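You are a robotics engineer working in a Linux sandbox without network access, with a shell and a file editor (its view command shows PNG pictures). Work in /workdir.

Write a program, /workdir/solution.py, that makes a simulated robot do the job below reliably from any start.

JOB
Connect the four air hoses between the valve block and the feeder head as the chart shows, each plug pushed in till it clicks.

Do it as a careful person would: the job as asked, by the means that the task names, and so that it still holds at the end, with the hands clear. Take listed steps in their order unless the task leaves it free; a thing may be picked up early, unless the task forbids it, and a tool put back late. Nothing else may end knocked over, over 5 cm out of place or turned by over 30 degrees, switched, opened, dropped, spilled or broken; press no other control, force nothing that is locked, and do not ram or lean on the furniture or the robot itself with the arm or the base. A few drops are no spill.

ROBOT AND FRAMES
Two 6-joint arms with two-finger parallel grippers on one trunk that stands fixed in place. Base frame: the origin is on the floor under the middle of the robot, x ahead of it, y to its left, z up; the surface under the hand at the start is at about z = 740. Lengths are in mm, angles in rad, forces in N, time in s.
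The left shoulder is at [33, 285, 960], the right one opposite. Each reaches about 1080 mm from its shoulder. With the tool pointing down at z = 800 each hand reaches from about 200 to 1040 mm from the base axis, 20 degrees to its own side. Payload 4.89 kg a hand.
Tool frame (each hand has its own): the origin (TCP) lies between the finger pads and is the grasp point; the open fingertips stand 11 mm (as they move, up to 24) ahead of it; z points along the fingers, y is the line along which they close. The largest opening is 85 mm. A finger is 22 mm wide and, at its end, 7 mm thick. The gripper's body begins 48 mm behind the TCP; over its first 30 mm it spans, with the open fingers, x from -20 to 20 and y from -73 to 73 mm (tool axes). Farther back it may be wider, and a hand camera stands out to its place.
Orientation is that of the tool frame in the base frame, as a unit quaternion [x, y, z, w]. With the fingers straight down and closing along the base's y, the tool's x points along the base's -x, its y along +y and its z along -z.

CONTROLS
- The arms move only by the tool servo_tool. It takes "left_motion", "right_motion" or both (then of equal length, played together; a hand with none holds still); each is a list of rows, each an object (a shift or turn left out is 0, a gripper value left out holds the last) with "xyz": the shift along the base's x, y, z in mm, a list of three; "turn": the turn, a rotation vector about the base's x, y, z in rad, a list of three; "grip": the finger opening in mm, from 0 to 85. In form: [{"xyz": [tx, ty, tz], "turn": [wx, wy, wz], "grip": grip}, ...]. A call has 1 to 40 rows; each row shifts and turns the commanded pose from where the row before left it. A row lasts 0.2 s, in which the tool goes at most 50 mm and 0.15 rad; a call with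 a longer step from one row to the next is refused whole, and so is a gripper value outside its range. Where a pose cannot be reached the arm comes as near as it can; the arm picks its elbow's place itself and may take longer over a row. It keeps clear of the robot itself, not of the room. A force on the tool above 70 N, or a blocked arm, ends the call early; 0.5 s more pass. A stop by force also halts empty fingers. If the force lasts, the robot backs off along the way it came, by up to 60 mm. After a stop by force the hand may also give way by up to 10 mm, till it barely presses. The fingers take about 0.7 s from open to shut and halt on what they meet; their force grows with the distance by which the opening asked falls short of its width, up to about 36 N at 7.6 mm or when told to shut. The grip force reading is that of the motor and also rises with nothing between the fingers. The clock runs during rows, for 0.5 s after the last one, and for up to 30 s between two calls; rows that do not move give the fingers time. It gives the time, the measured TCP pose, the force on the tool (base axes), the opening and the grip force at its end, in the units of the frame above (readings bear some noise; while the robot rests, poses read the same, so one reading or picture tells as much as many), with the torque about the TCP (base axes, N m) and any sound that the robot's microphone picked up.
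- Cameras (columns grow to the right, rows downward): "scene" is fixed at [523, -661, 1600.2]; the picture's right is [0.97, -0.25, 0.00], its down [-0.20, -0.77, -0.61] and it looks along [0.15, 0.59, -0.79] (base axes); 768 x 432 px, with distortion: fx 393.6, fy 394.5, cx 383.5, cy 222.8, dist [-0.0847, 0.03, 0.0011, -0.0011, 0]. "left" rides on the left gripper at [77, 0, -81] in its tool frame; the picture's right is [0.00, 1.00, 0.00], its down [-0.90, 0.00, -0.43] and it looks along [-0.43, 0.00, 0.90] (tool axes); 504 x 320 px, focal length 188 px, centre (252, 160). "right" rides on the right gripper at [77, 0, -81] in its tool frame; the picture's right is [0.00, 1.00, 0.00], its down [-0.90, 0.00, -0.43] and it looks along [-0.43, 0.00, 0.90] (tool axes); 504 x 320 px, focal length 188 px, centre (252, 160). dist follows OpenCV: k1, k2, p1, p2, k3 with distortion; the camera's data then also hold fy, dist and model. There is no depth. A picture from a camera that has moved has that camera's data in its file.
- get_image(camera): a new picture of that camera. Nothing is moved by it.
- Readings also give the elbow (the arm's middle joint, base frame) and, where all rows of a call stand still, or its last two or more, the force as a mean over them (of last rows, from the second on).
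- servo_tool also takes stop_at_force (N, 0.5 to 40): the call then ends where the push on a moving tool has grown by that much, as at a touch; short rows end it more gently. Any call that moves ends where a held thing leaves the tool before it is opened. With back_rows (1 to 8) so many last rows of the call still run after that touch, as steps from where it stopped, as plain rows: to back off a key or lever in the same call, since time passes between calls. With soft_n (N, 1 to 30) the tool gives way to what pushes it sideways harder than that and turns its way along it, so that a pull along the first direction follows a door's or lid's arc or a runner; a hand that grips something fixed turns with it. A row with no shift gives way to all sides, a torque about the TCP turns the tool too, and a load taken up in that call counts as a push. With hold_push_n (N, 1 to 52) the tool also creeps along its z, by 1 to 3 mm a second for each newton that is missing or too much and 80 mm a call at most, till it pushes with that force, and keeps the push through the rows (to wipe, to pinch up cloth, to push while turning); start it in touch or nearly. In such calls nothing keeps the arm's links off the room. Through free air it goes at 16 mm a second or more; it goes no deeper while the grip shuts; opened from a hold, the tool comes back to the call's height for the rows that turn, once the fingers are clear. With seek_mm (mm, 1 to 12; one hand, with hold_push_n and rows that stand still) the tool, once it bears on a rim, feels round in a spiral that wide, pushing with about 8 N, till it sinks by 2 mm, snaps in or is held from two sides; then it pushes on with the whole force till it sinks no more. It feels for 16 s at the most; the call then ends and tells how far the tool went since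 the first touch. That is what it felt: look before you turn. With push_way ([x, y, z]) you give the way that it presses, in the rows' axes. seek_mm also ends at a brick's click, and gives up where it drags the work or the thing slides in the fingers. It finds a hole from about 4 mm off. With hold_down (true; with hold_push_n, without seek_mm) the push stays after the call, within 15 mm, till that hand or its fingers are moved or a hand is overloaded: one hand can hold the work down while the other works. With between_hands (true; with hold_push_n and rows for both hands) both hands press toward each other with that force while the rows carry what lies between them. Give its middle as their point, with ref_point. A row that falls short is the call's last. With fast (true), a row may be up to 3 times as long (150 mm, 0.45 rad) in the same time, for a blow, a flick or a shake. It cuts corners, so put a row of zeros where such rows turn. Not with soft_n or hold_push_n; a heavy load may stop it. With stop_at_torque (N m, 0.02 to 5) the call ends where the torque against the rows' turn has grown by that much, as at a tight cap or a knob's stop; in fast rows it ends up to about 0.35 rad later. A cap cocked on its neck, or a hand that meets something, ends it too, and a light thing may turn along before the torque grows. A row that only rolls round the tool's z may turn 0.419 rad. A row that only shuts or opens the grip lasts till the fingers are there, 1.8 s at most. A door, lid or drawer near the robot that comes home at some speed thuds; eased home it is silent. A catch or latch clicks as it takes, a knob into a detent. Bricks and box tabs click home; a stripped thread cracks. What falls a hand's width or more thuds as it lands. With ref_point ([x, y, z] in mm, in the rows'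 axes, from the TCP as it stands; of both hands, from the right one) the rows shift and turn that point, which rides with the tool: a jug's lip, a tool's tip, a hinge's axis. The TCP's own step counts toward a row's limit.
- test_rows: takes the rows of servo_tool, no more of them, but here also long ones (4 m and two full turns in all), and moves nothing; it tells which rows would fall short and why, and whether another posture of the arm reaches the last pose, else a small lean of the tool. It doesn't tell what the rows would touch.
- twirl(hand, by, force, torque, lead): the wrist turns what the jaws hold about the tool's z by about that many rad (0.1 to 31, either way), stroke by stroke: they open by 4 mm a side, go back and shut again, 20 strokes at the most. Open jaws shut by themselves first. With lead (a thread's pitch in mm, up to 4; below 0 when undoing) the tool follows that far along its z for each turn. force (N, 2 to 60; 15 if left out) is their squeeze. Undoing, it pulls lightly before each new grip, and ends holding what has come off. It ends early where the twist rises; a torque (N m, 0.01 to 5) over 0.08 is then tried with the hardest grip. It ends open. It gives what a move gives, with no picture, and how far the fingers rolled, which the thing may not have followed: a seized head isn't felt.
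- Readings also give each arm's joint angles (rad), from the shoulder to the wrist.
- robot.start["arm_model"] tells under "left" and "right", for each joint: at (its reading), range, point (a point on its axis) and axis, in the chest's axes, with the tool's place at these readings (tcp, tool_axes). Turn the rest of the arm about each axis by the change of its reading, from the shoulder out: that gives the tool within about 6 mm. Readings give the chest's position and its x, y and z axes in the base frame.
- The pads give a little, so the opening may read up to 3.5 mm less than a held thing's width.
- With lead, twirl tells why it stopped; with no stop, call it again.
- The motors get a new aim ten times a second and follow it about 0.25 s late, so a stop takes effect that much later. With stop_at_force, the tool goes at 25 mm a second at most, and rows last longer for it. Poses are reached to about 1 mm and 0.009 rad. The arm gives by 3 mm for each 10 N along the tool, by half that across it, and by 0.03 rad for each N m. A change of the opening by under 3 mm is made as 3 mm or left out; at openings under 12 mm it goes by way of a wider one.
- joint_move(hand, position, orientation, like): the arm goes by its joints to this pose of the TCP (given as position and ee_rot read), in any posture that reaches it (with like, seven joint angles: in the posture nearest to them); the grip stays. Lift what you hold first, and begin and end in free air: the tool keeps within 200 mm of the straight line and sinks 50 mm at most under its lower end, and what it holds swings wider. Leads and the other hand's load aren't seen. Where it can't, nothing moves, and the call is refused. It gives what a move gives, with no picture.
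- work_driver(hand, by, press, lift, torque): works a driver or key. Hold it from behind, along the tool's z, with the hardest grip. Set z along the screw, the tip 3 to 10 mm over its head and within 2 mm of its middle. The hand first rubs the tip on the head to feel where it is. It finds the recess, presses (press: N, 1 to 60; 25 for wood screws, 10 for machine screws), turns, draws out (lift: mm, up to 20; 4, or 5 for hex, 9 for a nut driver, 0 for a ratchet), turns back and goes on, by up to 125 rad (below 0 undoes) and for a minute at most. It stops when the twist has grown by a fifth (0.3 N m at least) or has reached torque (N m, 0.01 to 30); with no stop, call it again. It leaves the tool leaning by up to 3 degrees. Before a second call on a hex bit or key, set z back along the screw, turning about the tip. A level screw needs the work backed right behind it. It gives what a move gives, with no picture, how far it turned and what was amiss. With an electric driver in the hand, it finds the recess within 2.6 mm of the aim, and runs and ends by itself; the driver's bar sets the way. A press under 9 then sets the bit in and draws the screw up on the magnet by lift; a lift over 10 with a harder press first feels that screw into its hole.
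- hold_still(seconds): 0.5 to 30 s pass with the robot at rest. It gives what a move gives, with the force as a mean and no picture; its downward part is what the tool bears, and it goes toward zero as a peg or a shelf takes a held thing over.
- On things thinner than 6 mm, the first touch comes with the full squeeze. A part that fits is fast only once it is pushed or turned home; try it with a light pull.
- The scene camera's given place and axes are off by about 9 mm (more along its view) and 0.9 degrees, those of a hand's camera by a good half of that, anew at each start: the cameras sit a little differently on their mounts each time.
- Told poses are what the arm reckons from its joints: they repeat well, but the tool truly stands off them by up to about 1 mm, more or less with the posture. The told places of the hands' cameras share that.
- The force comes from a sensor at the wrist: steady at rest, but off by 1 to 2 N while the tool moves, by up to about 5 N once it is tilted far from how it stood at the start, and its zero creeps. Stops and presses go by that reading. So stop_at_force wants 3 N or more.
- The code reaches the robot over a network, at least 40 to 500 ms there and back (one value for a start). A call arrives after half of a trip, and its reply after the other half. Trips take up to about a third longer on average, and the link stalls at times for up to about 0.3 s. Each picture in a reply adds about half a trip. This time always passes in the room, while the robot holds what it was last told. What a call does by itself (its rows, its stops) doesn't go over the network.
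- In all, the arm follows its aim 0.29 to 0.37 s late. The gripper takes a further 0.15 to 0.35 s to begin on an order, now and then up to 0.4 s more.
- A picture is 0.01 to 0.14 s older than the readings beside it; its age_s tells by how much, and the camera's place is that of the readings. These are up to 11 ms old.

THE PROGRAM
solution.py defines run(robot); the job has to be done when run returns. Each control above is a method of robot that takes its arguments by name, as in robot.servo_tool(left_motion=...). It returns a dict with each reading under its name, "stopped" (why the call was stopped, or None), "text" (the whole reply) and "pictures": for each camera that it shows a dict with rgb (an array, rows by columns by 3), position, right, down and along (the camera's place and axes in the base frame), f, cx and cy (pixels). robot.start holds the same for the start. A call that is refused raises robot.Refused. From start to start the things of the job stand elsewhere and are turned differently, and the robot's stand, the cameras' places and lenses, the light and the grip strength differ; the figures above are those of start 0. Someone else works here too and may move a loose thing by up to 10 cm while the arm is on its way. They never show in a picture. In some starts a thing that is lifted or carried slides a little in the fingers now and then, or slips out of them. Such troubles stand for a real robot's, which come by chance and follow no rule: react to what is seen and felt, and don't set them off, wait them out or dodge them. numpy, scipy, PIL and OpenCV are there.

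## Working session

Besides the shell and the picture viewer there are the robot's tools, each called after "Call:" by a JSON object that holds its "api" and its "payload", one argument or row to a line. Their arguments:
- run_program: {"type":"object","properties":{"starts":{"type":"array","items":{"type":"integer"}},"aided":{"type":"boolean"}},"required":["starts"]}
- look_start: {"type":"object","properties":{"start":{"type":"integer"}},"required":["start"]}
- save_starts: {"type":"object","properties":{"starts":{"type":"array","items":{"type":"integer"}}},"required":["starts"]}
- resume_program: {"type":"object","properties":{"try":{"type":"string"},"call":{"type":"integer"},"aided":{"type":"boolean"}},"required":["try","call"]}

Start 0 reads:
clock: 0.0
left_position: [527.0, 189.5, 1075.8]
left_ee_rot: [0.001, 1.0, 0.0, -0.001]
left_contact_force: [0.0, 0.0, 0.0]
left_moment: [0.0, 0.0, 0.0]
left_width: 85.2
left_gripper_force: 0.0
left_joint angles: [0.197, 0.04, 0.0, 1.702, 1.742, 1.571, 0.197]
left_elbow: [75.9, 409.9, 1384.9]
right_position: [550.5, -254.5, 1054.8]
right_ee_rot: [0.0, 1.0, 0.0, -0.001]
right_contact_force: [0.0, 0.0, 0.0]
right_moment: [0.0, 0.0, 0.0]
right_width: 85.2
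right_gripper_force: 0.1
right_joint angles: [0.063, 0.044, 0.0, 1.752, 1.794, 1.571, 0.063]
right_elbow: [78.0, -412.0, 1385.2]
chest position: [0.1, -0.1, 960.1]
chest axes: [[1.0, 0.0, 0.0], [0.0, 1.0, 0.0], [0.0, 0.0, 1.0]]
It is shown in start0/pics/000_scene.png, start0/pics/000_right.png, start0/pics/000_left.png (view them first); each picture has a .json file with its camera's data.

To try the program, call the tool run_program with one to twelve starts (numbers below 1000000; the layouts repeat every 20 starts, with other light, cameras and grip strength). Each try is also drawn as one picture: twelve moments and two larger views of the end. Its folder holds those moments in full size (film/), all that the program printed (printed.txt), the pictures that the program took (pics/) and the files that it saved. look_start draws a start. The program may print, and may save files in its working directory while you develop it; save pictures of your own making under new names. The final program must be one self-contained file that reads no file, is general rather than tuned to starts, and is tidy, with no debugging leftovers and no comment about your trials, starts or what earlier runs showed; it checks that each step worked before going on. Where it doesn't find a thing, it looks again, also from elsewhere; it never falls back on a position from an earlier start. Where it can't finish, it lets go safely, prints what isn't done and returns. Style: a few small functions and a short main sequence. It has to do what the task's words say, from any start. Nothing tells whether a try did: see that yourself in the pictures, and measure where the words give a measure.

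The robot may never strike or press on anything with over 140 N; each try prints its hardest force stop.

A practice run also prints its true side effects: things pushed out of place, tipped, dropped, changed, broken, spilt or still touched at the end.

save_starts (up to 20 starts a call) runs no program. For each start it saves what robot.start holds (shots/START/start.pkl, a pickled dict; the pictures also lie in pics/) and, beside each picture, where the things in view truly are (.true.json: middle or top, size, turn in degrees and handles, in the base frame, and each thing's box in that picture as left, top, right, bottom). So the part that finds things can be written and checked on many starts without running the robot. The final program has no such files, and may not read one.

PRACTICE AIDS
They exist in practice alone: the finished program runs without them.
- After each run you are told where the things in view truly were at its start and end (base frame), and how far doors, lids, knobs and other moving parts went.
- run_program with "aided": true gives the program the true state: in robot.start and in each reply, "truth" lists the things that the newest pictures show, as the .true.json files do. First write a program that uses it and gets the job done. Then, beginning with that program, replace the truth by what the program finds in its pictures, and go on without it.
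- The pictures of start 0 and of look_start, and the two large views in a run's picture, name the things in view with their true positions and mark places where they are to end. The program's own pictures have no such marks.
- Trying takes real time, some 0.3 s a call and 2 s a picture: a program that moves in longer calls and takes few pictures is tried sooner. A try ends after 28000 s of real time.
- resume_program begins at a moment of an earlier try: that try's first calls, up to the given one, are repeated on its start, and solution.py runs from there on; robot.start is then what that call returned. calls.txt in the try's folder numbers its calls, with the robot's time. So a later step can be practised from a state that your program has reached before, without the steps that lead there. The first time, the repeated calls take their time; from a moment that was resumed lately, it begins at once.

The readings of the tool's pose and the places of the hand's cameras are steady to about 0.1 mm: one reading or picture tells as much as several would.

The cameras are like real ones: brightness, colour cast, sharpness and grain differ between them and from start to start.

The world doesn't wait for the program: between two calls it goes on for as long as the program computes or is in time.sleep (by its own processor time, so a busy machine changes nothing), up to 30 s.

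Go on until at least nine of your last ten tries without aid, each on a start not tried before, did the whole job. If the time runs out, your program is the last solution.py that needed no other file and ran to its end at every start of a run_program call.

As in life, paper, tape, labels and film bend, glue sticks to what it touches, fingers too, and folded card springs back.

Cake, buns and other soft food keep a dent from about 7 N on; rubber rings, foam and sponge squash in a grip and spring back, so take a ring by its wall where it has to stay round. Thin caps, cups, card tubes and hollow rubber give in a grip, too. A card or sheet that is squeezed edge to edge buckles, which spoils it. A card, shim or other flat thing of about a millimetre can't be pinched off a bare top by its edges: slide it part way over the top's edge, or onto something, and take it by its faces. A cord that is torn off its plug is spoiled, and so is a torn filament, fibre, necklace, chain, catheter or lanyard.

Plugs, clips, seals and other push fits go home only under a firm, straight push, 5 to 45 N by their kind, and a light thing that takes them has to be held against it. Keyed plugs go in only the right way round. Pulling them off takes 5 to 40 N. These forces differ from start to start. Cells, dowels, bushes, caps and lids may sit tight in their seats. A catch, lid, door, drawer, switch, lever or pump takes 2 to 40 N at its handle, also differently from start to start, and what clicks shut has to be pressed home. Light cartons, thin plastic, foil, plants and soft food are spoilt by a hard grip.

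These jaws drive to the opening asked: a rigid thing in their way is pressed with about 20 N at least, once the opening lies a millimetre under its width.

```bash
cd /workdir; ls -laR . | head -50; cat start0/pics/*.json; nproc; python3 -c "import cv2, numpy, scipy; print(cv2.__version__, numpy.__version__, scipy.__version__)"; pip list 2>/dev/null
```

```text
.:
total 16
drwxr-xr-x  4 agent agent 4096 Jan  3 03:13 .
drwxr-xr-x 22 root  root  4096 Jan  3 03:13 ..
drwxr-xr-x  2 agent agent 4096 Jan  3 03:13 pics
drwxr-xr-x  3 agent agent 4096 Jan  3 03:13 start0

./pics:
total 8
drwxr-xr-x 2 agent agent 4096 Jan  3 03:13 .
drwxr-xr-x 4 agent agent 4096 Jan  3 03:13 ..

./start0:
total 12
drwxr-xr-x 3 agent agent 4096 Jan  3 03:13 .
drwxr-xr-x 4 agent agent 4096 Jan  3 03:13 ..
drwxr-xr-x 2 agent agent 4096 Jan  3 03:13 pics

./start0/pics:
total 984
drwxr-xr-x 2 agent agent   4096 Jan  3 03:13 .
drwxr-xr-x 3 agent agent   4096 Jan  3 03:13 ..
-rw-r--r-- 1 agent agent    195 Jan  1  1970 000_left.json
-rw-r--r-- 1 agent agent 227507 Jan  1  1970 000_left.png
-rw-r--r-- 1 agent agent    195 Jan  1  1970 000_right.json
-rw-r--r-- 1 agent agent 238485 Jan  1  1970 000_right.png
-rw-r--r-- 1 agent agent    271 Jan  1  1970 000_scene.json
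-rw-r--r-- 1 agent agent 513204 Jan  1  1970 000_scene.png
{"position": [450.7, 189.8, 1157.2], "right": [0.0002, 1.0, -0.0002], "down": [0.9032, -0.0002, 0.4293], "along": [0.4293, -0.0002, -0.9032], "f": 187.8, "cx": 252.0, "cy": 160.0, "age_s": 0.073}{"position": [473.1, -255.3, 1135.8], "right": [-0.0007, 1.0, -0.0003], "down": [0.9033, 0.0007, 0.4291], "along": [0.4291, 0.0001, -0.9033], "f": 187.8, "cx": 252.0, "cy": 160.0, "age_s": 0.067}{"position": [523.0, -661.0, 1600.2], "right": [0.9689, -0.2475, 0.0], "down": [-0.1955, -0.7654, -0.6131], "along": [0.1517, 0.594, -0.79], "f": 393.6, "cx": 383.5, "cy": 222.8, "fy": 394.5, "dist": [-0.0847, 0.03, 0.0011, -0.0011, 0], "model": "radial", "age_s": 0.063}2
4.12.0 2.3.5 1.16.1
```

View /workdir/start0/pics/000_scene.png

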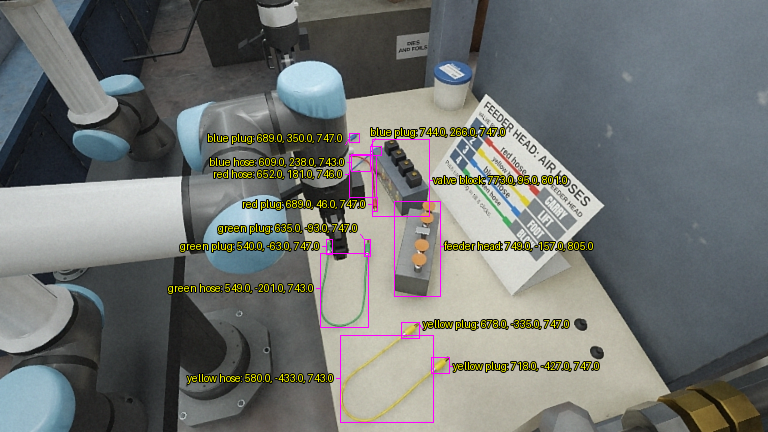

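View /workdir/start0/pics/000_right.png

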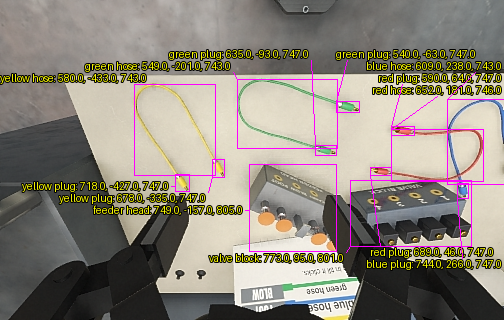

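View /workdir/start0/pics/000_left.png

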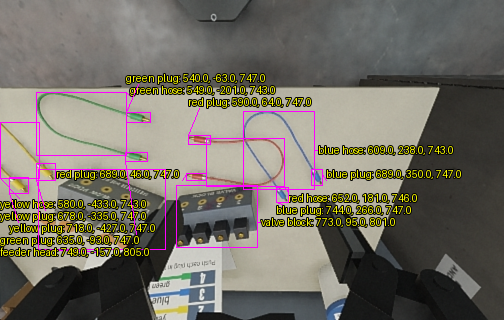

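Call:
{"api": "save_starts", "payload": {
  "starts": [0,1,2,3,4,5,6,7,8,9,10,11,12,13,14,15,16,17,18,19]
}}

```text
shots/0: start.pkl, pics/000_scene.true.json, pics/000_right.true.json, pics/000_left.true.json
shots/1: start.pkl, pics/000_scene.true.json, pics/000_right.true.json, pics/000_left.true.json
shots/2: start.pkl, pics/000_scene.true.json, pics/000_right.true.json, pics/000_left.true.json
shots/3: start.pkl, pics/000_scene.true.json, pics/000_right.true.json, pics/000_left.true.json
shots/4: start.pkl, pics/000_scene.true.json, pics/000_right.true.json, pics/000_left.true.json
shots/5: start.pkl, pics/000_scene.true.json, pics/000_right.true.json, pics/000_left.true.json
shots/6: start.pkl, pics/000_scene.true.json, pics/000_right.true.json, pics/000_left.true.json
shots/7: start.pkl, pics/000_scene.true.json, pics/000_right.true.json, pics/000_left.true.json
shots/8: start.pkl, pics/000_scene.true.json, pics/000_right.true.json, pics/000_left.true.json
shots/9: start.pkl, pics/000_scene.true.json, pics/000_right.true.json, pics/000_left.true.json
shots/10: start.pkl, pics/000_scene.true.json, pics/000_right.true.json, pics/000_left.true.json
shots/11: start.pkl, pics/000_scene.true.json, pics/000_right.true.json, pics/000_left.true.json
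shots/12: start.pkl, pics/000_scene.true.json, pics/000_right.true.json, pics/000_left.true.json
shots/13: start.pkl, pics/000_scene.true.json, pics/000_right.true.json, pics/000_left.true.json
shots/14: start.pkl, pics/000_scene.true.json, pics/000_right.true.json, pics/000_left.true.json
shots/15: start.pkl, pics/000_scene.true.json, pics/000_right.true.json, pics/000_left.true.json
shots/16: start.pkl, pics/000_scene.true.json, pics/000_right.true.json, pics/000_left.true.json
shots/17: start.pkl, pics/000_scene.true.json, pics/000_right.true.json, pics/000_left.true.json
shots/18: start.pkl, pics/000_scene.true.json, pics/000_right.true.json, pics/000_left.true.json
shots/19: start.pkl, pics/000_scene.true.json, pics/000_right.true.json, pics/000_left.true.json
```

```bash
cd /workdir; ls shots/0 shots/0/pics; cat shots/0/pics/000_scene.true.json; echo; python3 -c "
import pickle
d=pickle.load(open('shots/0/start.pkl','rb'))
for k,v in d.items():
    if k=='pictures':
        for c,p in v.items(): print(c,{a:(b if a!='rgb' else b.shape) for a,b in p.items()})
    else: print(k,repr(v))
"
```

```text
shots/0:
pics
start.pkl

shots/0/pics:
000_left.json
000_left.png
000_left.true.json
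000_right.json
000_right.png
000_right.true.json
000_scene.json
000_scene.png
000_scene.true.json
{"time_s": 0.0, "things": [{"name": "red hose", "centre": [652.0, 181.0, 746.0], "corners": [[595.0, 87.0, 747.0], [693.0, 68.0, 747.0], [698.0, 236.0, 750.0], [615.0, 251.0, 742.0]], "top_z": 751.0, "box": [349, 155, 376, 197]}, {"name": "red plug", "centre": [689.0, 46.0, 747.0], "size": [15.0, 15.0, 49.0], "yaw": 169.0, "tilt": 90, "foot_top_z": [740.0, 755.0], "box": [372, 197, 377, 211]}, {"name": "red plug", "centre": [590.0, 64.0, 747.0], "size": [15.0, 15.0, 49.0], "yaw": 169.0, "tilt": 90, "foot_top_z": [740.0, 755.0]}, {"name": "yellow hose", "centre": [580.0, -433.0, 743.0], "corners": [[500.0, -432.0, 743.0], [526.0, -492.0, 743.0], [697.0, -436.0, 747.0], [658.0, -344.0, 747.0]], "top_z": 747.0, "box": [340, 335, 433, 422]}, {"name": "yellow plug", "centre": [678.0, -335.0, 747.0], "size": [15.0, 15.0, 49.0], "yaw": -67.0, "tilt": 90, "foot_top_z": [740.0, 755.0], "box": [401, 322, 419, 338]}, {"name": "yellow plug", "centre": [718.0, -427.0, 747.0], "size": [15.0, 15.0, 49.0], "yaw": -66.0, "tilt": 90, "foot_top_z": [740.0, 755.0], "box": [431, 357, 449, 373]}, {"name": "blue hose", "centre": [609.0, 238.0, 743.0], "corners": [[531.0, 231.0, 743.0], [565.0, 170.0, 743.0], [725.0, 254.0, 747.0], [671.0, 338.0, 747.0]], "top_z": 747.0, "box": [351, 154, 370, 171]}, {"name": "blue plug", "centre": [689.0, 350.0, 747.0], "size": [15.0, 15.0, 49.0], "yaw": -57.0, "tilt": 90, "foot_top_z": [740.0, 755.0], "box": [349, 133, 359, 142]}, {"name": "blue plug", "centre": [744.0, 266.0, 747.0], "size": [15.0, 15.0, 49.0], "yaw": -57.0, "tilt": 90, "foot_top_z": [740.0, 755.0], "box": [370, 146, 381, 155]}, {"name": "green hose", "centre": [549.0, -201.0, 743.0], "corners":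 [[496.0, -261.0, 743.0], [564.0, -277.0, 742.0], [629.0, -114.0, 747.0], [533.0, -84.0, 747.0]], "top_z": 747.0, "box": [320, 253, 368, 327]}, {"name": "green plug", "centre": [540.0, -63.0, 747.0], "size": [15.0, 15.0, 49.0], "yaw": -17.0, "tilt": 90, "foot_top_z": [740.0, 755.0], "box": [326, 239, 332, 254]}, {"name": "green plug", "centre": [635.0, -93.0, 747.0], "size": [15.0, 15.0, 49.0], "yaw": -17.0, "tilt": 90, "foot_top_z": [740.0, 755.0], "box": [364, 239, 370, 256]}, {"name": "feeder head", "centre": [749.0, -157.0, 805.0], "size": [200.0, 80.0, 130.0], "yaw": -117.0, "tilt": 0, "foot_top_z": [740.0, 870.0], "box": [394, 201, 440, 296]}, {"name": "valve block", "centre": [773.0, 95.0, 801.0], "size": [200.0, 80.0, 123.0], "yaw": -80.0, "tilt": 0, "foot_top_z": [740.0, 863.0], "box": [372, 139, 429, 216]}]}
stopped None
text 'clock: 0.0\nleft_position: [527.0, 189.5, 1075.8]\nleft_ee_rot: [0.001, 1.0, 0.0, -0.001]\nleft_contact_force: [0.0, 0.0, 0.0]\nleft_moment: [0.0, 0.0, 0.0]\nleft_width: 85.2\nleft_gripper_force: 0.0\nleft_joint angles: [0.197, 0.04, 0.0, 1.702, 1.742, 1.571, 0.197]\nleft_elbow: [75.9, 409.9, 1384.9]\nright_position: [550.5, -254.5, 1054.8]\nright_ee_rot: [0.0, 1.0, 0.0, -0.001]\nright_contact_force: [0.0, 0.0, 0.0]\nright_moment: [0.0, 0.0, 0.0]\nright_width: 85.2\nright_gripper_force: 0.1\nright_joint angles: [0.063, 0.044, 0.0, 1.752, 1.794, 1.571, 0.063]\nright_elbow: [78.0, -412.0, 1385.2]\nchest position: [0.1, -0.1, 960.1]\nchest axes: [[1.0, 0.0, 0.0], [0.0, 1.0, 0.0], [0.0, 0.0, 1.0]]'
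clock 0.0
left_position [527.0, 189.5, 1075.8]
left_ee_rot [0.001, 1.0, 0.0, -0.001]
left_contact_force [0.0, 0.0, 0.0]
left_moment [0.0, 0.0, 0.0]
left_width 85.2
left_gripper_force 0.0
left_joint angles [0.197, 0.04, 0.0, 1.702, 1.742, 1.571, 0.197]
left_elbow [75.9, 409.9, 1384.9]
right_position [550.5, -254.5, 1054.8]
right_ee_rot [0.0, 1.0, 0.0, -0.001]
right_contact_force [0.0, 0.0, 0.0]
right_moment [0.0, 0.0, 0.0]
right_width 85.2
right_gripper_force 0.1
right_joint angles [0.063, 0.044, 0.0, 1.752, 1.794, 1.571, 0.063]
right_elbow [78.0, -412.0, 1385.2]
chest position [0.1, -0.1, 960.1]
chest axes [[1.0, 0.0, 0.0], [0.0, 1.0, 0.0], [0.0, 0.0, 1.0]]
scene {'position': array([ 523. , -661. , 1600.2]), 'right': array([ 0.9689, -0.2475,  0.    ]), 'down': array([-0.1955, -0.7654, -0.6131]), 'along': array([ 0.1517,  0.594 , -0.79  ]), 'f': 393.6, 'cx': 383.5, 'cy': 222.8, 'fy': 394.5, 'dist': array([-0.0847,  0.03  ,  0.0011, -0.0011,  0.    ]), 'model': 'radial', 'age_s': 0.063, 'rgb': (432, 768, 3)}
right {'position': array([ 473.1, -255.3, 1135.8]), 'right': array([-7.e-04,  1.e+00, -3.e-04]), 'down': array([9.033e-01, 7.000e-04, 4.291e-01]), 'along': array([ 4.291e-01,  1.000e-04, -9.033e-01]), 'f': 187.8, 'cx': 252.0, 'cy': 160.0, 'age_s': 0.067, 'rgb': (320, 504, 3)}
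left {'position': array([ 450.7,  189.8, 1157.2]), 'right': array([ 2.e-04,  1.e+00, -2.e-04]), 'down': array([ 9.032e-01, -2.000e-04,  4.293e-01]), 'along': array([ 4.293e-01, -2.000e-04, -9.032e-01]), 'f': 187.8, 'cx': 252.0, 'cy': 160.0, 'age_s': 0.073, 'rgb': (320, 504, 3)}
arm_model {'left': {'at': [0.19792, 0.04049, 0.0, 1.70152, 1.74097, 1.57045, 0.19687], 'range': [[-2.96706, 2.96706], [-1.65806, 1.95477], [0.0, 0.0], [0.03491, 2.86234], [-1.15192, 4.76475], [-2.96706, 2.96706], [-3.05433, 3.05433]], 'point': [[60.0, 420.0, 0.0], [32.9, 284.7, 0.0], [32.9, 284.7, 0.0], [75.5, 409.7, 424.7], [454.3, 333.8, 357.8], [429.3, 209.3, 357.8], [527.2, 189.6, 257.7]], 'axis': [[0.0, 0.0, -1.0], [0.1966, 0.9805, 0.0], [0.0, 0.0, 0.0], [0.1966, 0.9805, 0.0], [-0.1966, -0.9805, 0.0], [0.9805, -0.1966, -0.0011], [0.0011, 0.0001, 1.0]], 'slides': [False, False, False, False, False, False, False], 'tcp': [527.1, 189.6, 115.7], 'tool_axes': [[-1.0, 0.001, 0.0011], [0.001, 1.0, -0.0001], [-0.0011, -0.0001, -1.0]]}, 'right': {'at': [0.06318, 0.04328, 0.0, 1.75283, 1.79455, 1.57115, 0.06336], 'range': [[-2.96706, 2.96706], [-1.65806, 1.95477], [0.0, 0.0], [0.03491, 2.86234], [-1.15192, 4.76475], [-2.96706, 2.96706], [-3.05433, 3.05433]], 'point': [[60.0, -420.0, 0.0], [51.3, -282.3, 0.0], [51.3, -282.3, 0.0], [77.9, -411.9, 424.6], [459.2, -387.7, 337.0], [451.2, -261.0, 337.0], [550.9, -254.7, 236.8]], 'axis': [[0.0, 0.0, 1.0], [-0.0632, 0.998, 0.0], [0.0, 0.0, 0.0], [-0.0632, 0.998, 0.0], [0.0632, -0.998, 0.0], [-0.998, -0.0632, 0.0016], [-0.0016, -0.0005, -1.0]], 'slides': [False, False, False, False, False, False, False], 'tcp': [550.6, -254.7, 94.8], 'tool_axes': [[-1.0, 0.0001, 0.0016], [0.0001, 1.0, -0.0005], [-0.0016, -0.0005, -1.0]]}}
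```

```bash
cd /workdir; mkdir -p v; python3 -c "
import pickle,cv2,numpy as np
for g in range(5):
    ims=[]
    for s in range(g*4,g*4+4):
        d=pickle.load(open(f'shots/{s}/start.pkl','rb'))
        im=np.array(d['pictures']['scene']['rgb'])[:,:,::-1].copy()
        cv2.putText(im,str(s),(5,25),0,0.9,(0,0,255),2)
        ims.append(im)
    cv2.imwrite(f'v/sc{g}.png',np.vstack([np.hstack(ims[:2]),np.hstack(ims[2:])]))
"
```

```text
(no output)
```

View /workdir/v/sc0.png

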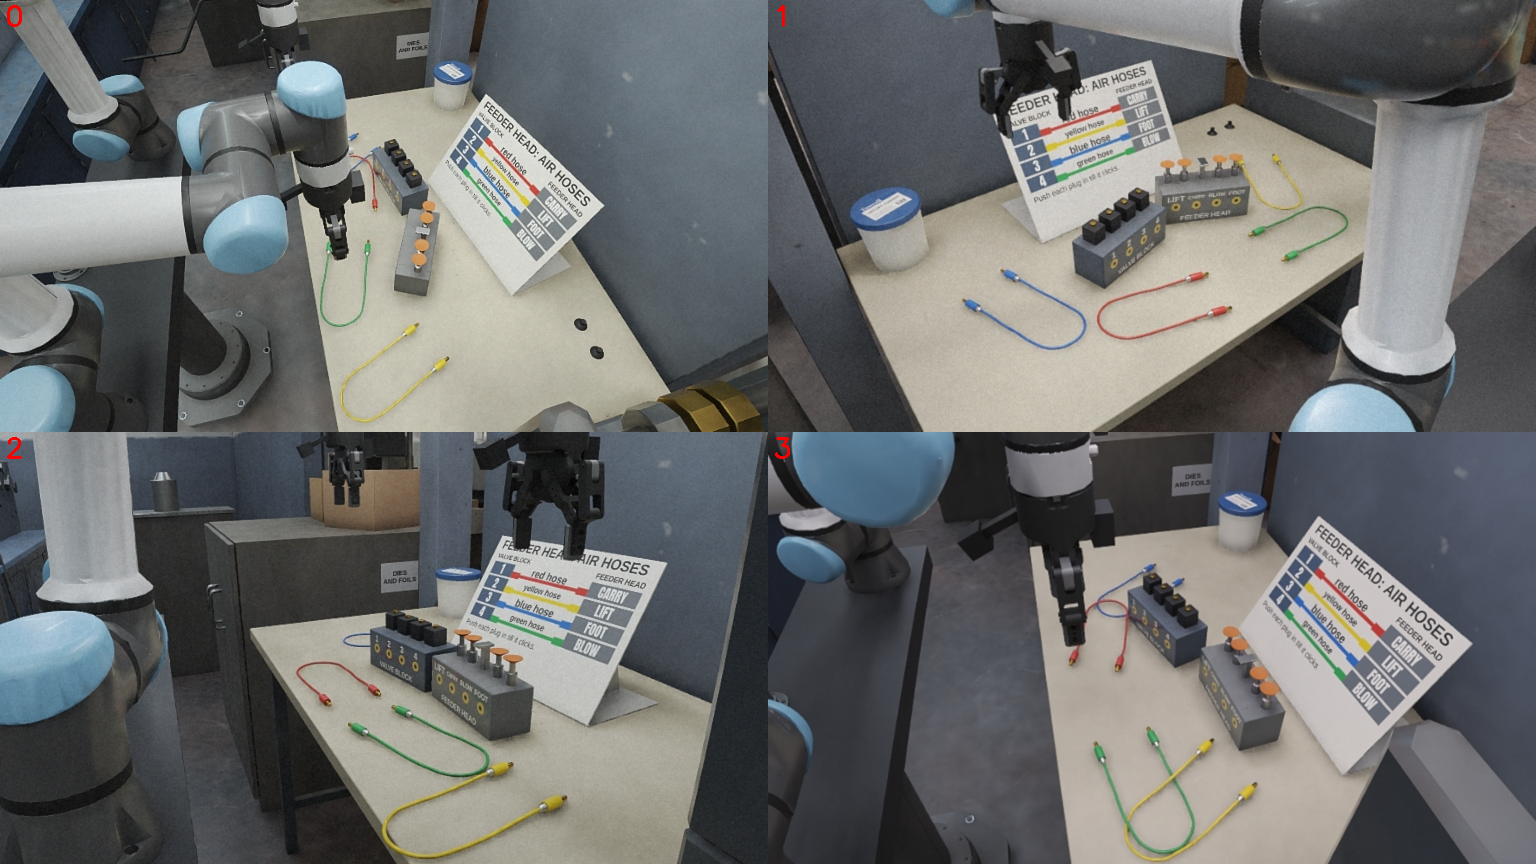

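View /workdir/v/sc1.png

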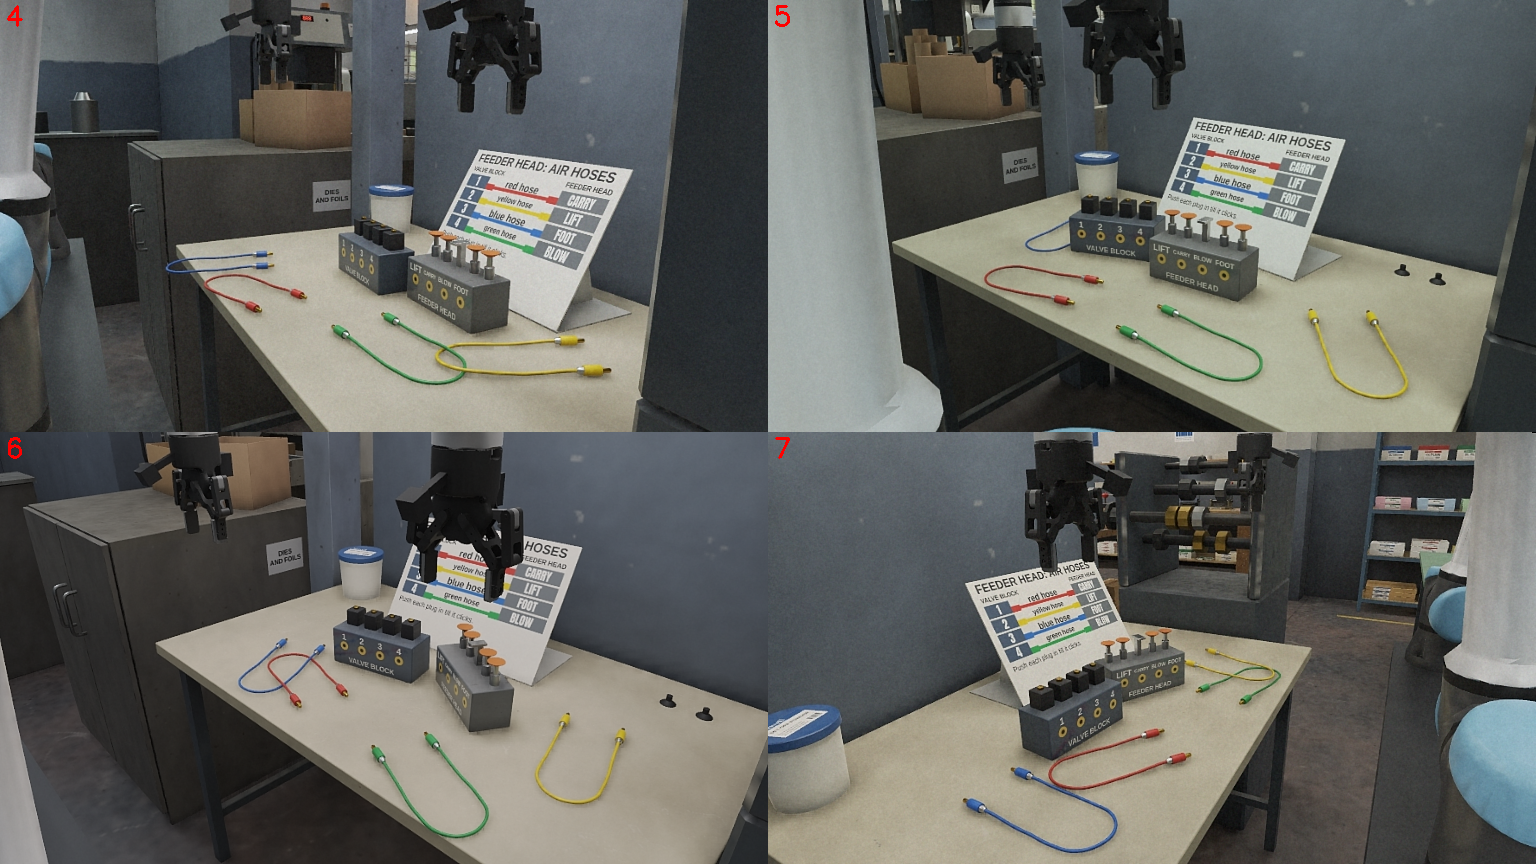

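View /workdir/v/sc2.png

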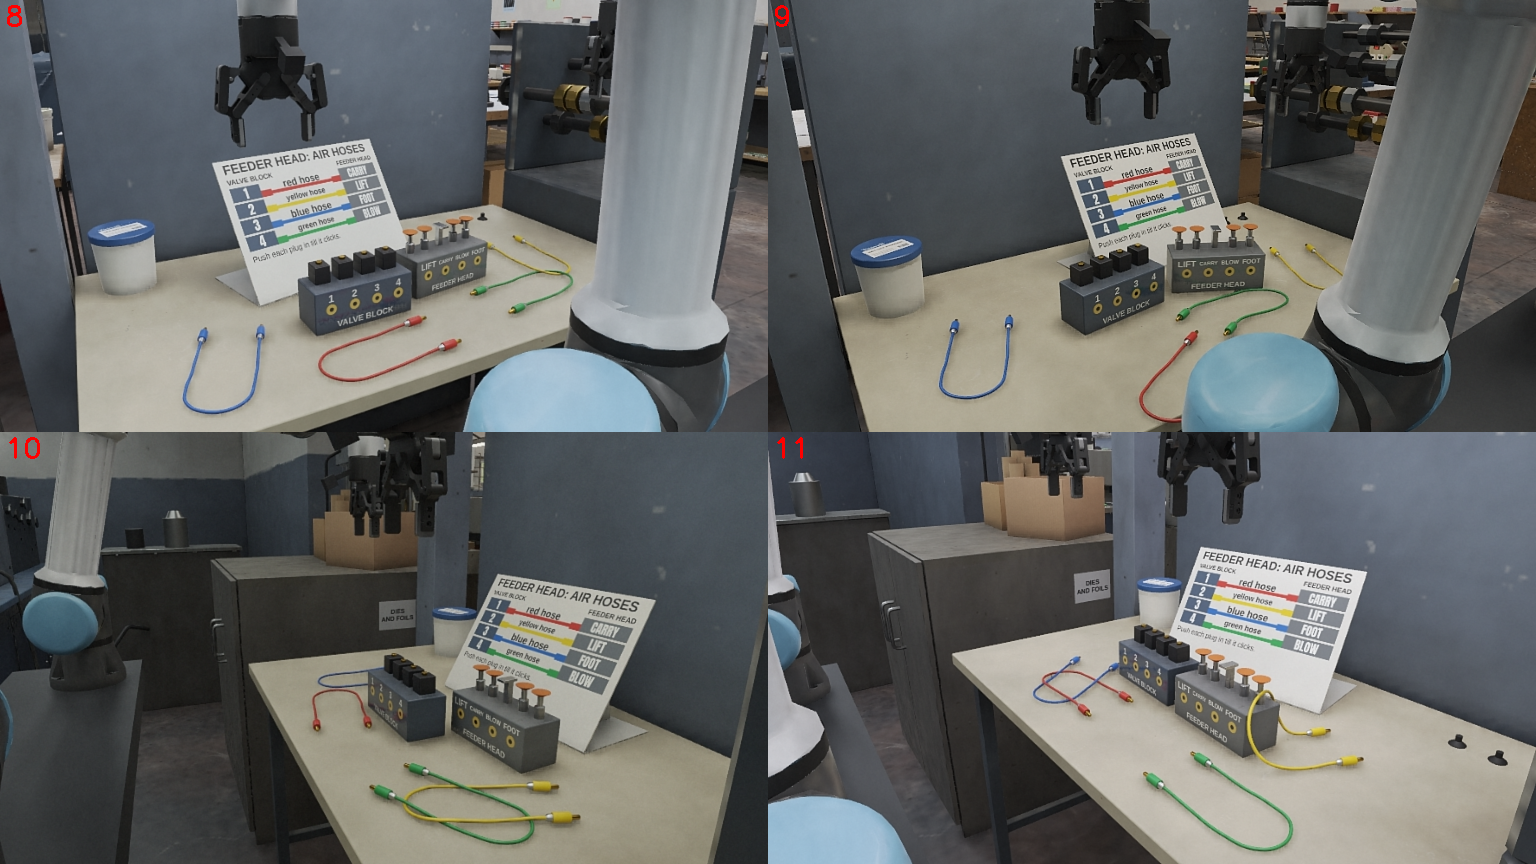

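View /workdir/v/sc3.png

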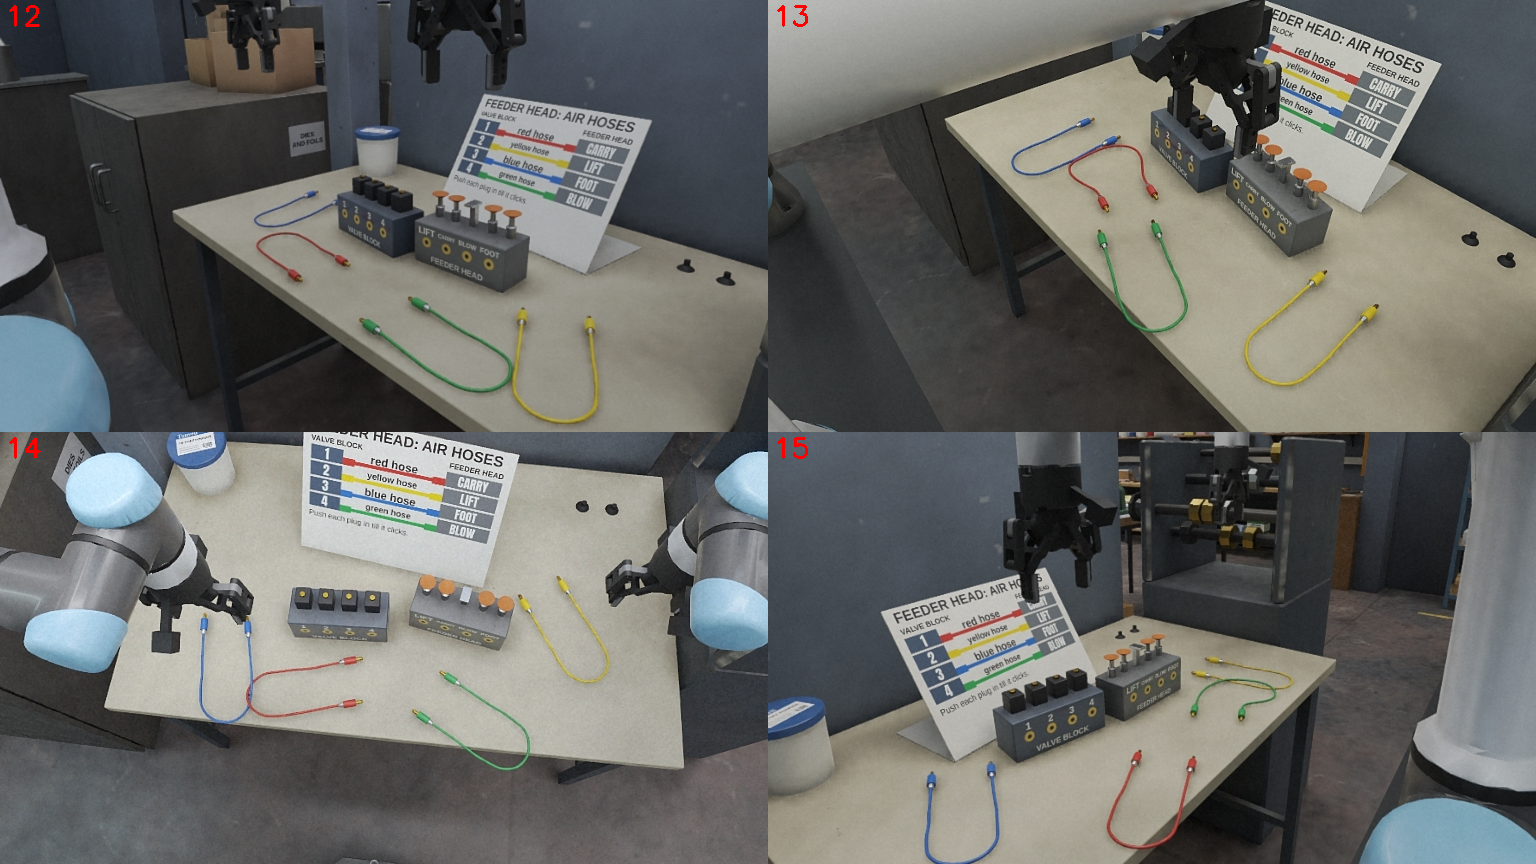

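View /workdir/v/sc4.png

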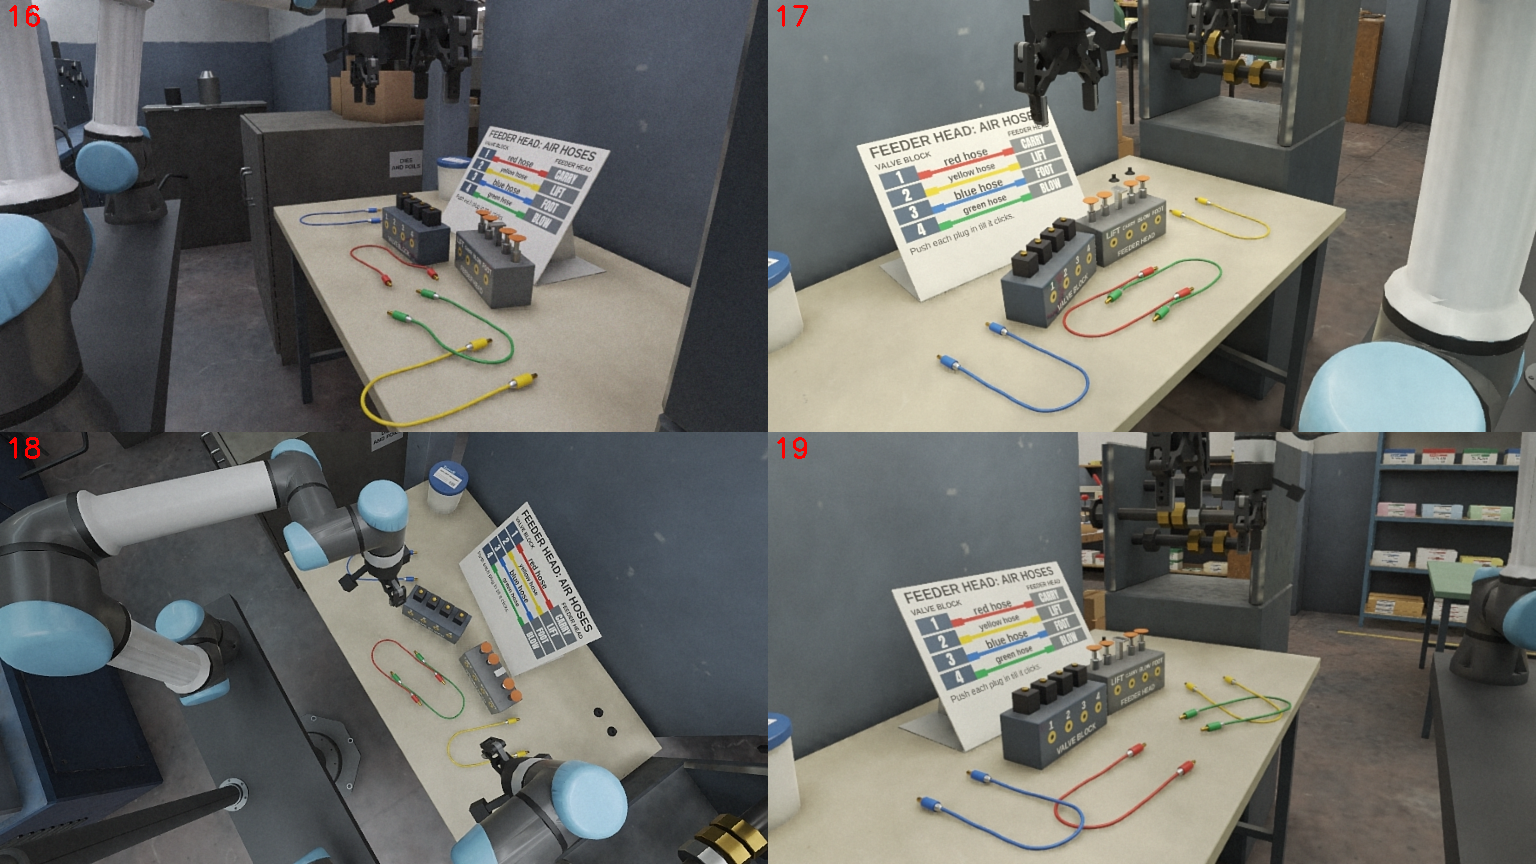

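```bash
cd /workdir; cat > common.py <<'E'
import json,pickle,numpy as np
def truth(s):
    T={}
    for c in ['scene','left','right']:
        for t in json.load(open(f'shots/{s}/pics/000_{c}.true.json'))['things']:
            T[(t['name'],tuple(t['centre']))]=t
    return list(T.values())
def start(s): return pickle.load(open(f'shots/{s}/start.pkl','rb'))
E
python3 -c "
from common import *
for s in range(20):
    d=start(s)
    T=truth(s)
    print(s,'L',d['left_position'],'R',d['right_position'],'chest',d['chest position'], 'f',d['pictures']['left']['f'],d['pictures']['right']['f'], 'dist' in d['pictures']['left'])
    print('   ',' | '.join(f\"{t['name'][:6]} {[int(x) for x in t['centre']]} {t['yaw']:.0f}\" for t in T if t['name'] in('valve block','feeder head')), set(t['name'] for t in T if not ('plug' in t['name'] or 'hose' in t['name']))-{'valve block','feeder head'})
    print('   ',' | '.join(f\"{t['name'][0]} {int(t['centre'][0])},{int(t['centre'][1])} {t['yaw']:.0f}\" for t in T if 'plug' in t['name']))
"
```

```text
0 L [527.0, 189.5, 1075.8] R [550.5, -254.5, 1054.8] chest [0.1, -0.1, 960.1] f 187.8 187.8 False
    feeder [749, -157, 805] -117 | valve  [773, 95, 801] -80 set()
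    r 689,46 169 | r 590,64 169 | y 678,-335 -67 | y 718,-427 -66 | b 689,350 -57 | b 744,266 -57 | g 540,-63 -17 | g 635,-93 -17
1 L [631.1, 425.8, 1119.7] R [553.4, -89.5, 1081.8] chest [0.1, -0.1, 960.0] f 187.8 187.8 False
    feeder [703, 13, 805] -117 | valve  [683, 250, 801] -75 set()
    r 534,174 163 | r 439,204 163 | y 795,-211 -118 | y 748,-299 -118 | b 732,558 -71 | b 764,463 -71 | g 462,-20 -4 | g 561,-26 -4
2 L [541.3, 145.8, 1091.5] R [586.3, -425.7, 1067.5] chest [-0.1, -0.0, 960.1] f 187.8 187.8 False
    valve  [631, 24, 801] -80 | feeder [655, -197, 805] -90 set()
    r 522,-40 -177 | r 423,-45 -177 | y 578,-379 -82 | y 592,-478 -82 | b 796,267 -113 | b 757,175 -113 | g 438,-179 20 | g 532,-145 20
3 L [545.5, 130.1, 1106.1] R [479.6, -288.6, 1135.9] chest [-0.1, 0.1, 959.9] f 187.8 187.8 False
    valve  [703, 98, 801] -72 set()
    r 585,29 156 | r 493,69 156 | y 692,-223 -56 | y 732,-329 -60 | b 734,375 -57 | b 788,291 -57 | g 506,-191 8 | g 606,-179 8
4 L [515.1, 221.1, 1151.1] R [615.2, -298.9, 1106.2] chest [-0.1, 0.1, 960.0] f 187.8 187.8 False
    feeder [734, -97, 805] -91 | valve  [697, 133, 801] -93 set()
    r 514,102 -165 | r 418,75 -165 | y 806,-300 -118 | y 758,-387 -120 | b 546,411 -108 | b 516,316 -108 | g 508,-93 5 | g 607,-84 4
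5 L [666.5, 424.2, 1072.0] R [468.9, -72.6, 1127.4] chest [0.0, 0.0, 959.8] f 187.8 187.8 False
    valve  [785, 262, 801] -70 set()
    r 630,184 -166 | r 533,161 -166 | y 765,-215 -55 | y 823,-296 -54 | b 869,496 -81 | b 885,398 -81 | g 526,-4 -3 | g 626,-9 -3
6 L [495.0, 262.6, 1087.4] R [565.3, -203.2, 1093.4] chest [0.2, -0.1, 960.1] f 187.8 187.8 False
    feeder [843, -40, 805] -122 set()
    r 692,164 163 | r 602,198 163 | y 908,-210 -76 | y 931,-307 -76 | b 739,435 -65 | b 780,344 -66 | g 594,-37 -22 | g 687,-75 -22
7 L [592.9, 278.3, 1102.4] R [495.3, -263.1, 1147.1] chest [-0.2, -0.2, 960.1] f 187.8 187.8 False
    valve  [701, 155, 801] -98 | feeder [688, -88, 805] -118 set()
    r 561,98 145 | r 479,156 145 | y 643,-279 -105 | y 626,-394 -109 | b 700,417 -93 | b 694,317 -93 | g 446,-125 -11 | g 553,-142 -18
8 L [580.5, 425.7, 1115.0] R [530.3, -181.6, 1155.4] chest [-0.2, 0.1, 960.1] f 187.8 187.8 False
    valve  [711, 245, 801] -88 set()
    r 627,166 -176 | r 527,159 -176 | y 875,-207 -92 | y 870,-306 -92 | b 760,521 -111 | b 724,427 -111 | g 572,-32 9 | g 671,-17 7
9 L [484.5, 280.7, 1157.1] R [539.0, -154.5, 1126.6] chest [0.1, 0.0, 960.0] f 187.8 187.8 False
    feeder [635, -39, 805] -118 | valve  [651, 205, 801] -82 set()
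    r 479,146 -154 | r 389,103 -154 | y 677,-273 -111 | y 640,-366 -111 | b 755,491 -113 | b 715,399 -113 | g 463,68 24 | g 554,109 24
10 L [649.5, 270.8, 1108.6] R [520.1, -208.8, 1133.0] chest [-0.0, 0.0, 959.9] f 187.8 187.8 False
    valve  [662, 93, 801] -90 | feeder [774, -82, 805] -85 set()
    r 585,98 167 | r 488,121 167 | y 745,-236 -117 | y 716,-315 -111 | b 784,424 -93 | b 778,324 -93 | g 512,-156 27 | g 590,-112 28
11 L [574.9, 234.6, 1155.5] R [515.4, -221.4, 1157.7] chest [-0.0, -0.1, 960.1] f 187.8 187.8 False
    valve  [734, 150, 801] -94 | feeder [715, -76, 805] -94 set()
    r 640,132 179 | r 540,130 177 | y 842,-199 -113 | y 801,-292 -117 | b 657,377 -56 | b 711,286 -61 | g 507,-140 1 | g 607,-138 1
12 L [537.2, 159.6, 1109.7] R [540.5, -314.9, 1120.9] chest [0.0, -0.0, 960.0] f 187.8 187.8 False
    valve  [745, 79, 801] -94 | feeder [774, -144, 805] -85 set()
    r 614,34 175 | r 514,43 175 | y 699,-318 -58 | y 752,-402 -58 | b 795,415 -79 | b 814,317 -79 | g 510,-176 -2 | g 610,-179 -2
13 L [493.0, 267.3, 1145.4] R [517.5, -215.1, 1111.6] chest [0.1, 0.0, 960.1] f 187.8 187.8 False
     set()
    r 688,92 163 | r 592,121 163 | y 761,-258 -87 | y 767,-358 -87 | b 728,389 -88 | b 731,289 -88 | g 534,42 -23 | g 626,3 -23
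14 L [554.6, 227.5, 1144.7] R [656.7, -397.6, 1098.9] chest [-0.0, 0.0, 960.2] f 187.8 187.8 False
    feeder [746, -151, 805] -101 | valve  [719, 97, 801] -88 set()
    r 634,66 -163 | r 543,56 -164 | y 801,-292 -57 | y 855,-376 -57 | b 685,395 -82 | b 687,299 -75 | g 530,-92 -29 | g 617,-141 -29
15 L [560.3, 280.9, 1098.8] R [640.6, -324.7, 1122.7] chest [-0.0, -0.1, 960.2] f 187.8 187.8 False
    valve  [754, 149, 801] -102 | feeder [712, -78, 805] -92 set()
    r 568,118 -156 | r 477,78 -156 | y 670,-265 -79 | y 689,-363 -79 | b 809,381 -124 | b 753,298 -124 | g 490,-137 24 | g 581,-96 24
16 L [624.1, 240.3, 1083.0] R [557.3, -261.2, 1120.0] chest [0.0, -0.2, 960.1] f 187.8 187.8 False
    valve  [691, 83, 801] -88 | feeder [754, -145, 805] -100 set()
    r 663,-73 176 | r 563,-66 176 | y 614,-329 -85 | y 622,-429 -85 | b 703,400 -105 | b 678,304 -105 | g 532,-205 35 | g 614,-148 35
17 L [550.9, 236.8, 1112.8] R [545.1, -129.8, 1138.1] chest [-0.0, 0.0, 960.1] f 187.8 187.8 False
    valve  [677, 179, 801] -72 | feeder [701, -45, 805] -93 set()
    r 583,21 168 | r 485,41 168 | y 693,-236 -95 | y 685,-336 -95 | b 662,415 -84 | b 672,315 -84 | g 480,117 5 | g 580,126 5
18 L [523.4, 201.3, 1088.3] R [497.8, -257.5, 1154.6] chest [-0.1, 0.3, 960.0] f 187.8 187.8 False
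    valve  [689, 152, 801] -63 set()
    r 597,-21 -171 | r 498,-37 -171 | y 715,-247 -110 | y 682,-341 -110 | b 752,395 -122 | b 699,310 -122 | g 481,53 10 | g 580,70 10
19 L [524.0, 196.4, 1150.4] R [532.8, -173.8, 1062.7] chest [0.1, 0.1, 959.9] f 187.8 187.8 False
    feeder [770, -98, 805] -100 | valve  [773, 135, 801] -91 set()
    r 631,114 169 | r 532,134 169 | y 657,-202 -128 | y 592,-280 -128 | b 816,388 -93 | b 808,298 -93 | g 545,-25 -39 | g 604,-59 -27
```

```bash
cd /workdir; cat > devlib.py <<'E'
import numpy as np, cv2, pickle, time
from scipy.spatial.transform import Rotation as Rot
UP=np.array([0,0,1.])
def head(yaw): return np.array([np.cos(yaw),np.sin(yaw),0.])
def toolR(yaw,tilt=0.):
    h=head(yaw); z=np.sin(tilt)*h-np.cos(tilt)*UP; y=np.cross(UP,h)
    return np.column_stack([np.cross(y,z),y,z])
class Bot:
    def __init__(s,robot):
        s.r=robot; s.last=robot.start; s.log=[]
    def pose(s,h):
        return np.array(s.last[h+'_position']),Rot.from_quat(s.last[h+'_ee_rot']).as_matrix()
    def rows(s,h,p,R=None,grip=None,step=45,n=None):
        p0,R0=s.pose(h)
        d=np.array(p)-p0; w=np.zeros(3) if R is None else Rot.from_matrix(R@R0.T).as_rotvec()
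        n=n or int(max(1,np.ceil(np.linalg.norm(d)/step),np.ceil(np.linalg.norm(w)/0.14)))
        rows=[{'xyz':(d/n).tolist(),'turn':(w/n).tolist()} for _ in range(n)]
        if grip is not None: rows[0]['grip']=grip
        return rows
    def servo(s,h,rows,show=False,**k):
        s.last=s.r.servo_tool(**{h+'_motion':rows},**k)
        L=s.last
        print(f"t={L['clock']}",h,L[h+'_position'],'F',L[h+'_contact_force'],'M',L[h+'_moment'],'w',L[h+'_width'],L[h+'_gripper_force'],'stop',L['stopped'],list(L['pictures']))
        if show: print(L['text'])
        return L
    def move(s,h,p,R=None,grip=None,step=45,n=None,**k):
        return s.servo(h,s.rows(h,p,R,grip,step,n),**k)
    def snap(s,c,tag=''):
        o=s.r.get_image(camera=c)
        pic=dict(o['pictures'][c]); pic['tag']=tag; pic['cam']=c
        pic['state']={k:v for k,v in o.items() if k not in('pictures',)}
        pic['last']={k:v for k,v in s.last.items() if k not in('pictures',)}
        s.log.append(pic); return pic
    def save(s): pickle.dump(s.log,open('log.pkl','wb'))
E
cat > exp1.py <<'E'
def run(robot):
    b=Bot(robot)
    T=robot.start['truth']; print(T)
    if isinstance(T,dict): T=T['things']
    get=lambda n:[t for t in T if t['name']==n]
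    try:
        v=get('valve block')[0]; f=get('feeder head')[0]
        b.move('right',[450,-450,1100],toolR(0),show=True)
        for hand,blk in (('left',v),('right',f)):
            yaw=np.radians(blk['yaw']+90); h=head(yaw); l=np.cross(UP,h)
            c=np.array(blk['centre']); c[2]=740; face=c-40*h
            for back,side,z,dy,t in [(120,0,200,0,20),(80,0,110,0,20),(60,40,100,0,25),(60,-40,100,0,25),(100,80,120,-30,20),(100,-80,120,30,20),(40,0,220,0,0)]:
                b.move(hand,face-back*h+side*l+z*UP,toolR(yaw+np.radians(dy),np.radians(t)))
                p=b.snap(hand,blk['name'])
            b.snap('scene')
            if hand=='left':
                print(p['state'].keys()); print(p['state']['text'])
                b.move('left',[450,450,1100],toolR(0))
        pl=get('green plug')[1]
        yaw=np.radians(pl['yaw']+90); c=np.array(pl['centre'])
        b.move('right',c+200*UP,toolR(yaw,0)); b.snap('right','plug')
        b.move('right',c+80*UP,toolR(yaw,0)); b.snap('right','plug')
        b.move('right',c+30*UP,toolR(yaw,np.radians(15)),grip=40); b.snap('right','plug')
        b.snap('scene')
    finally:
        b.save()
E
cat devlib.py exp1.py > solution.py
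```

```text
(no output)
```

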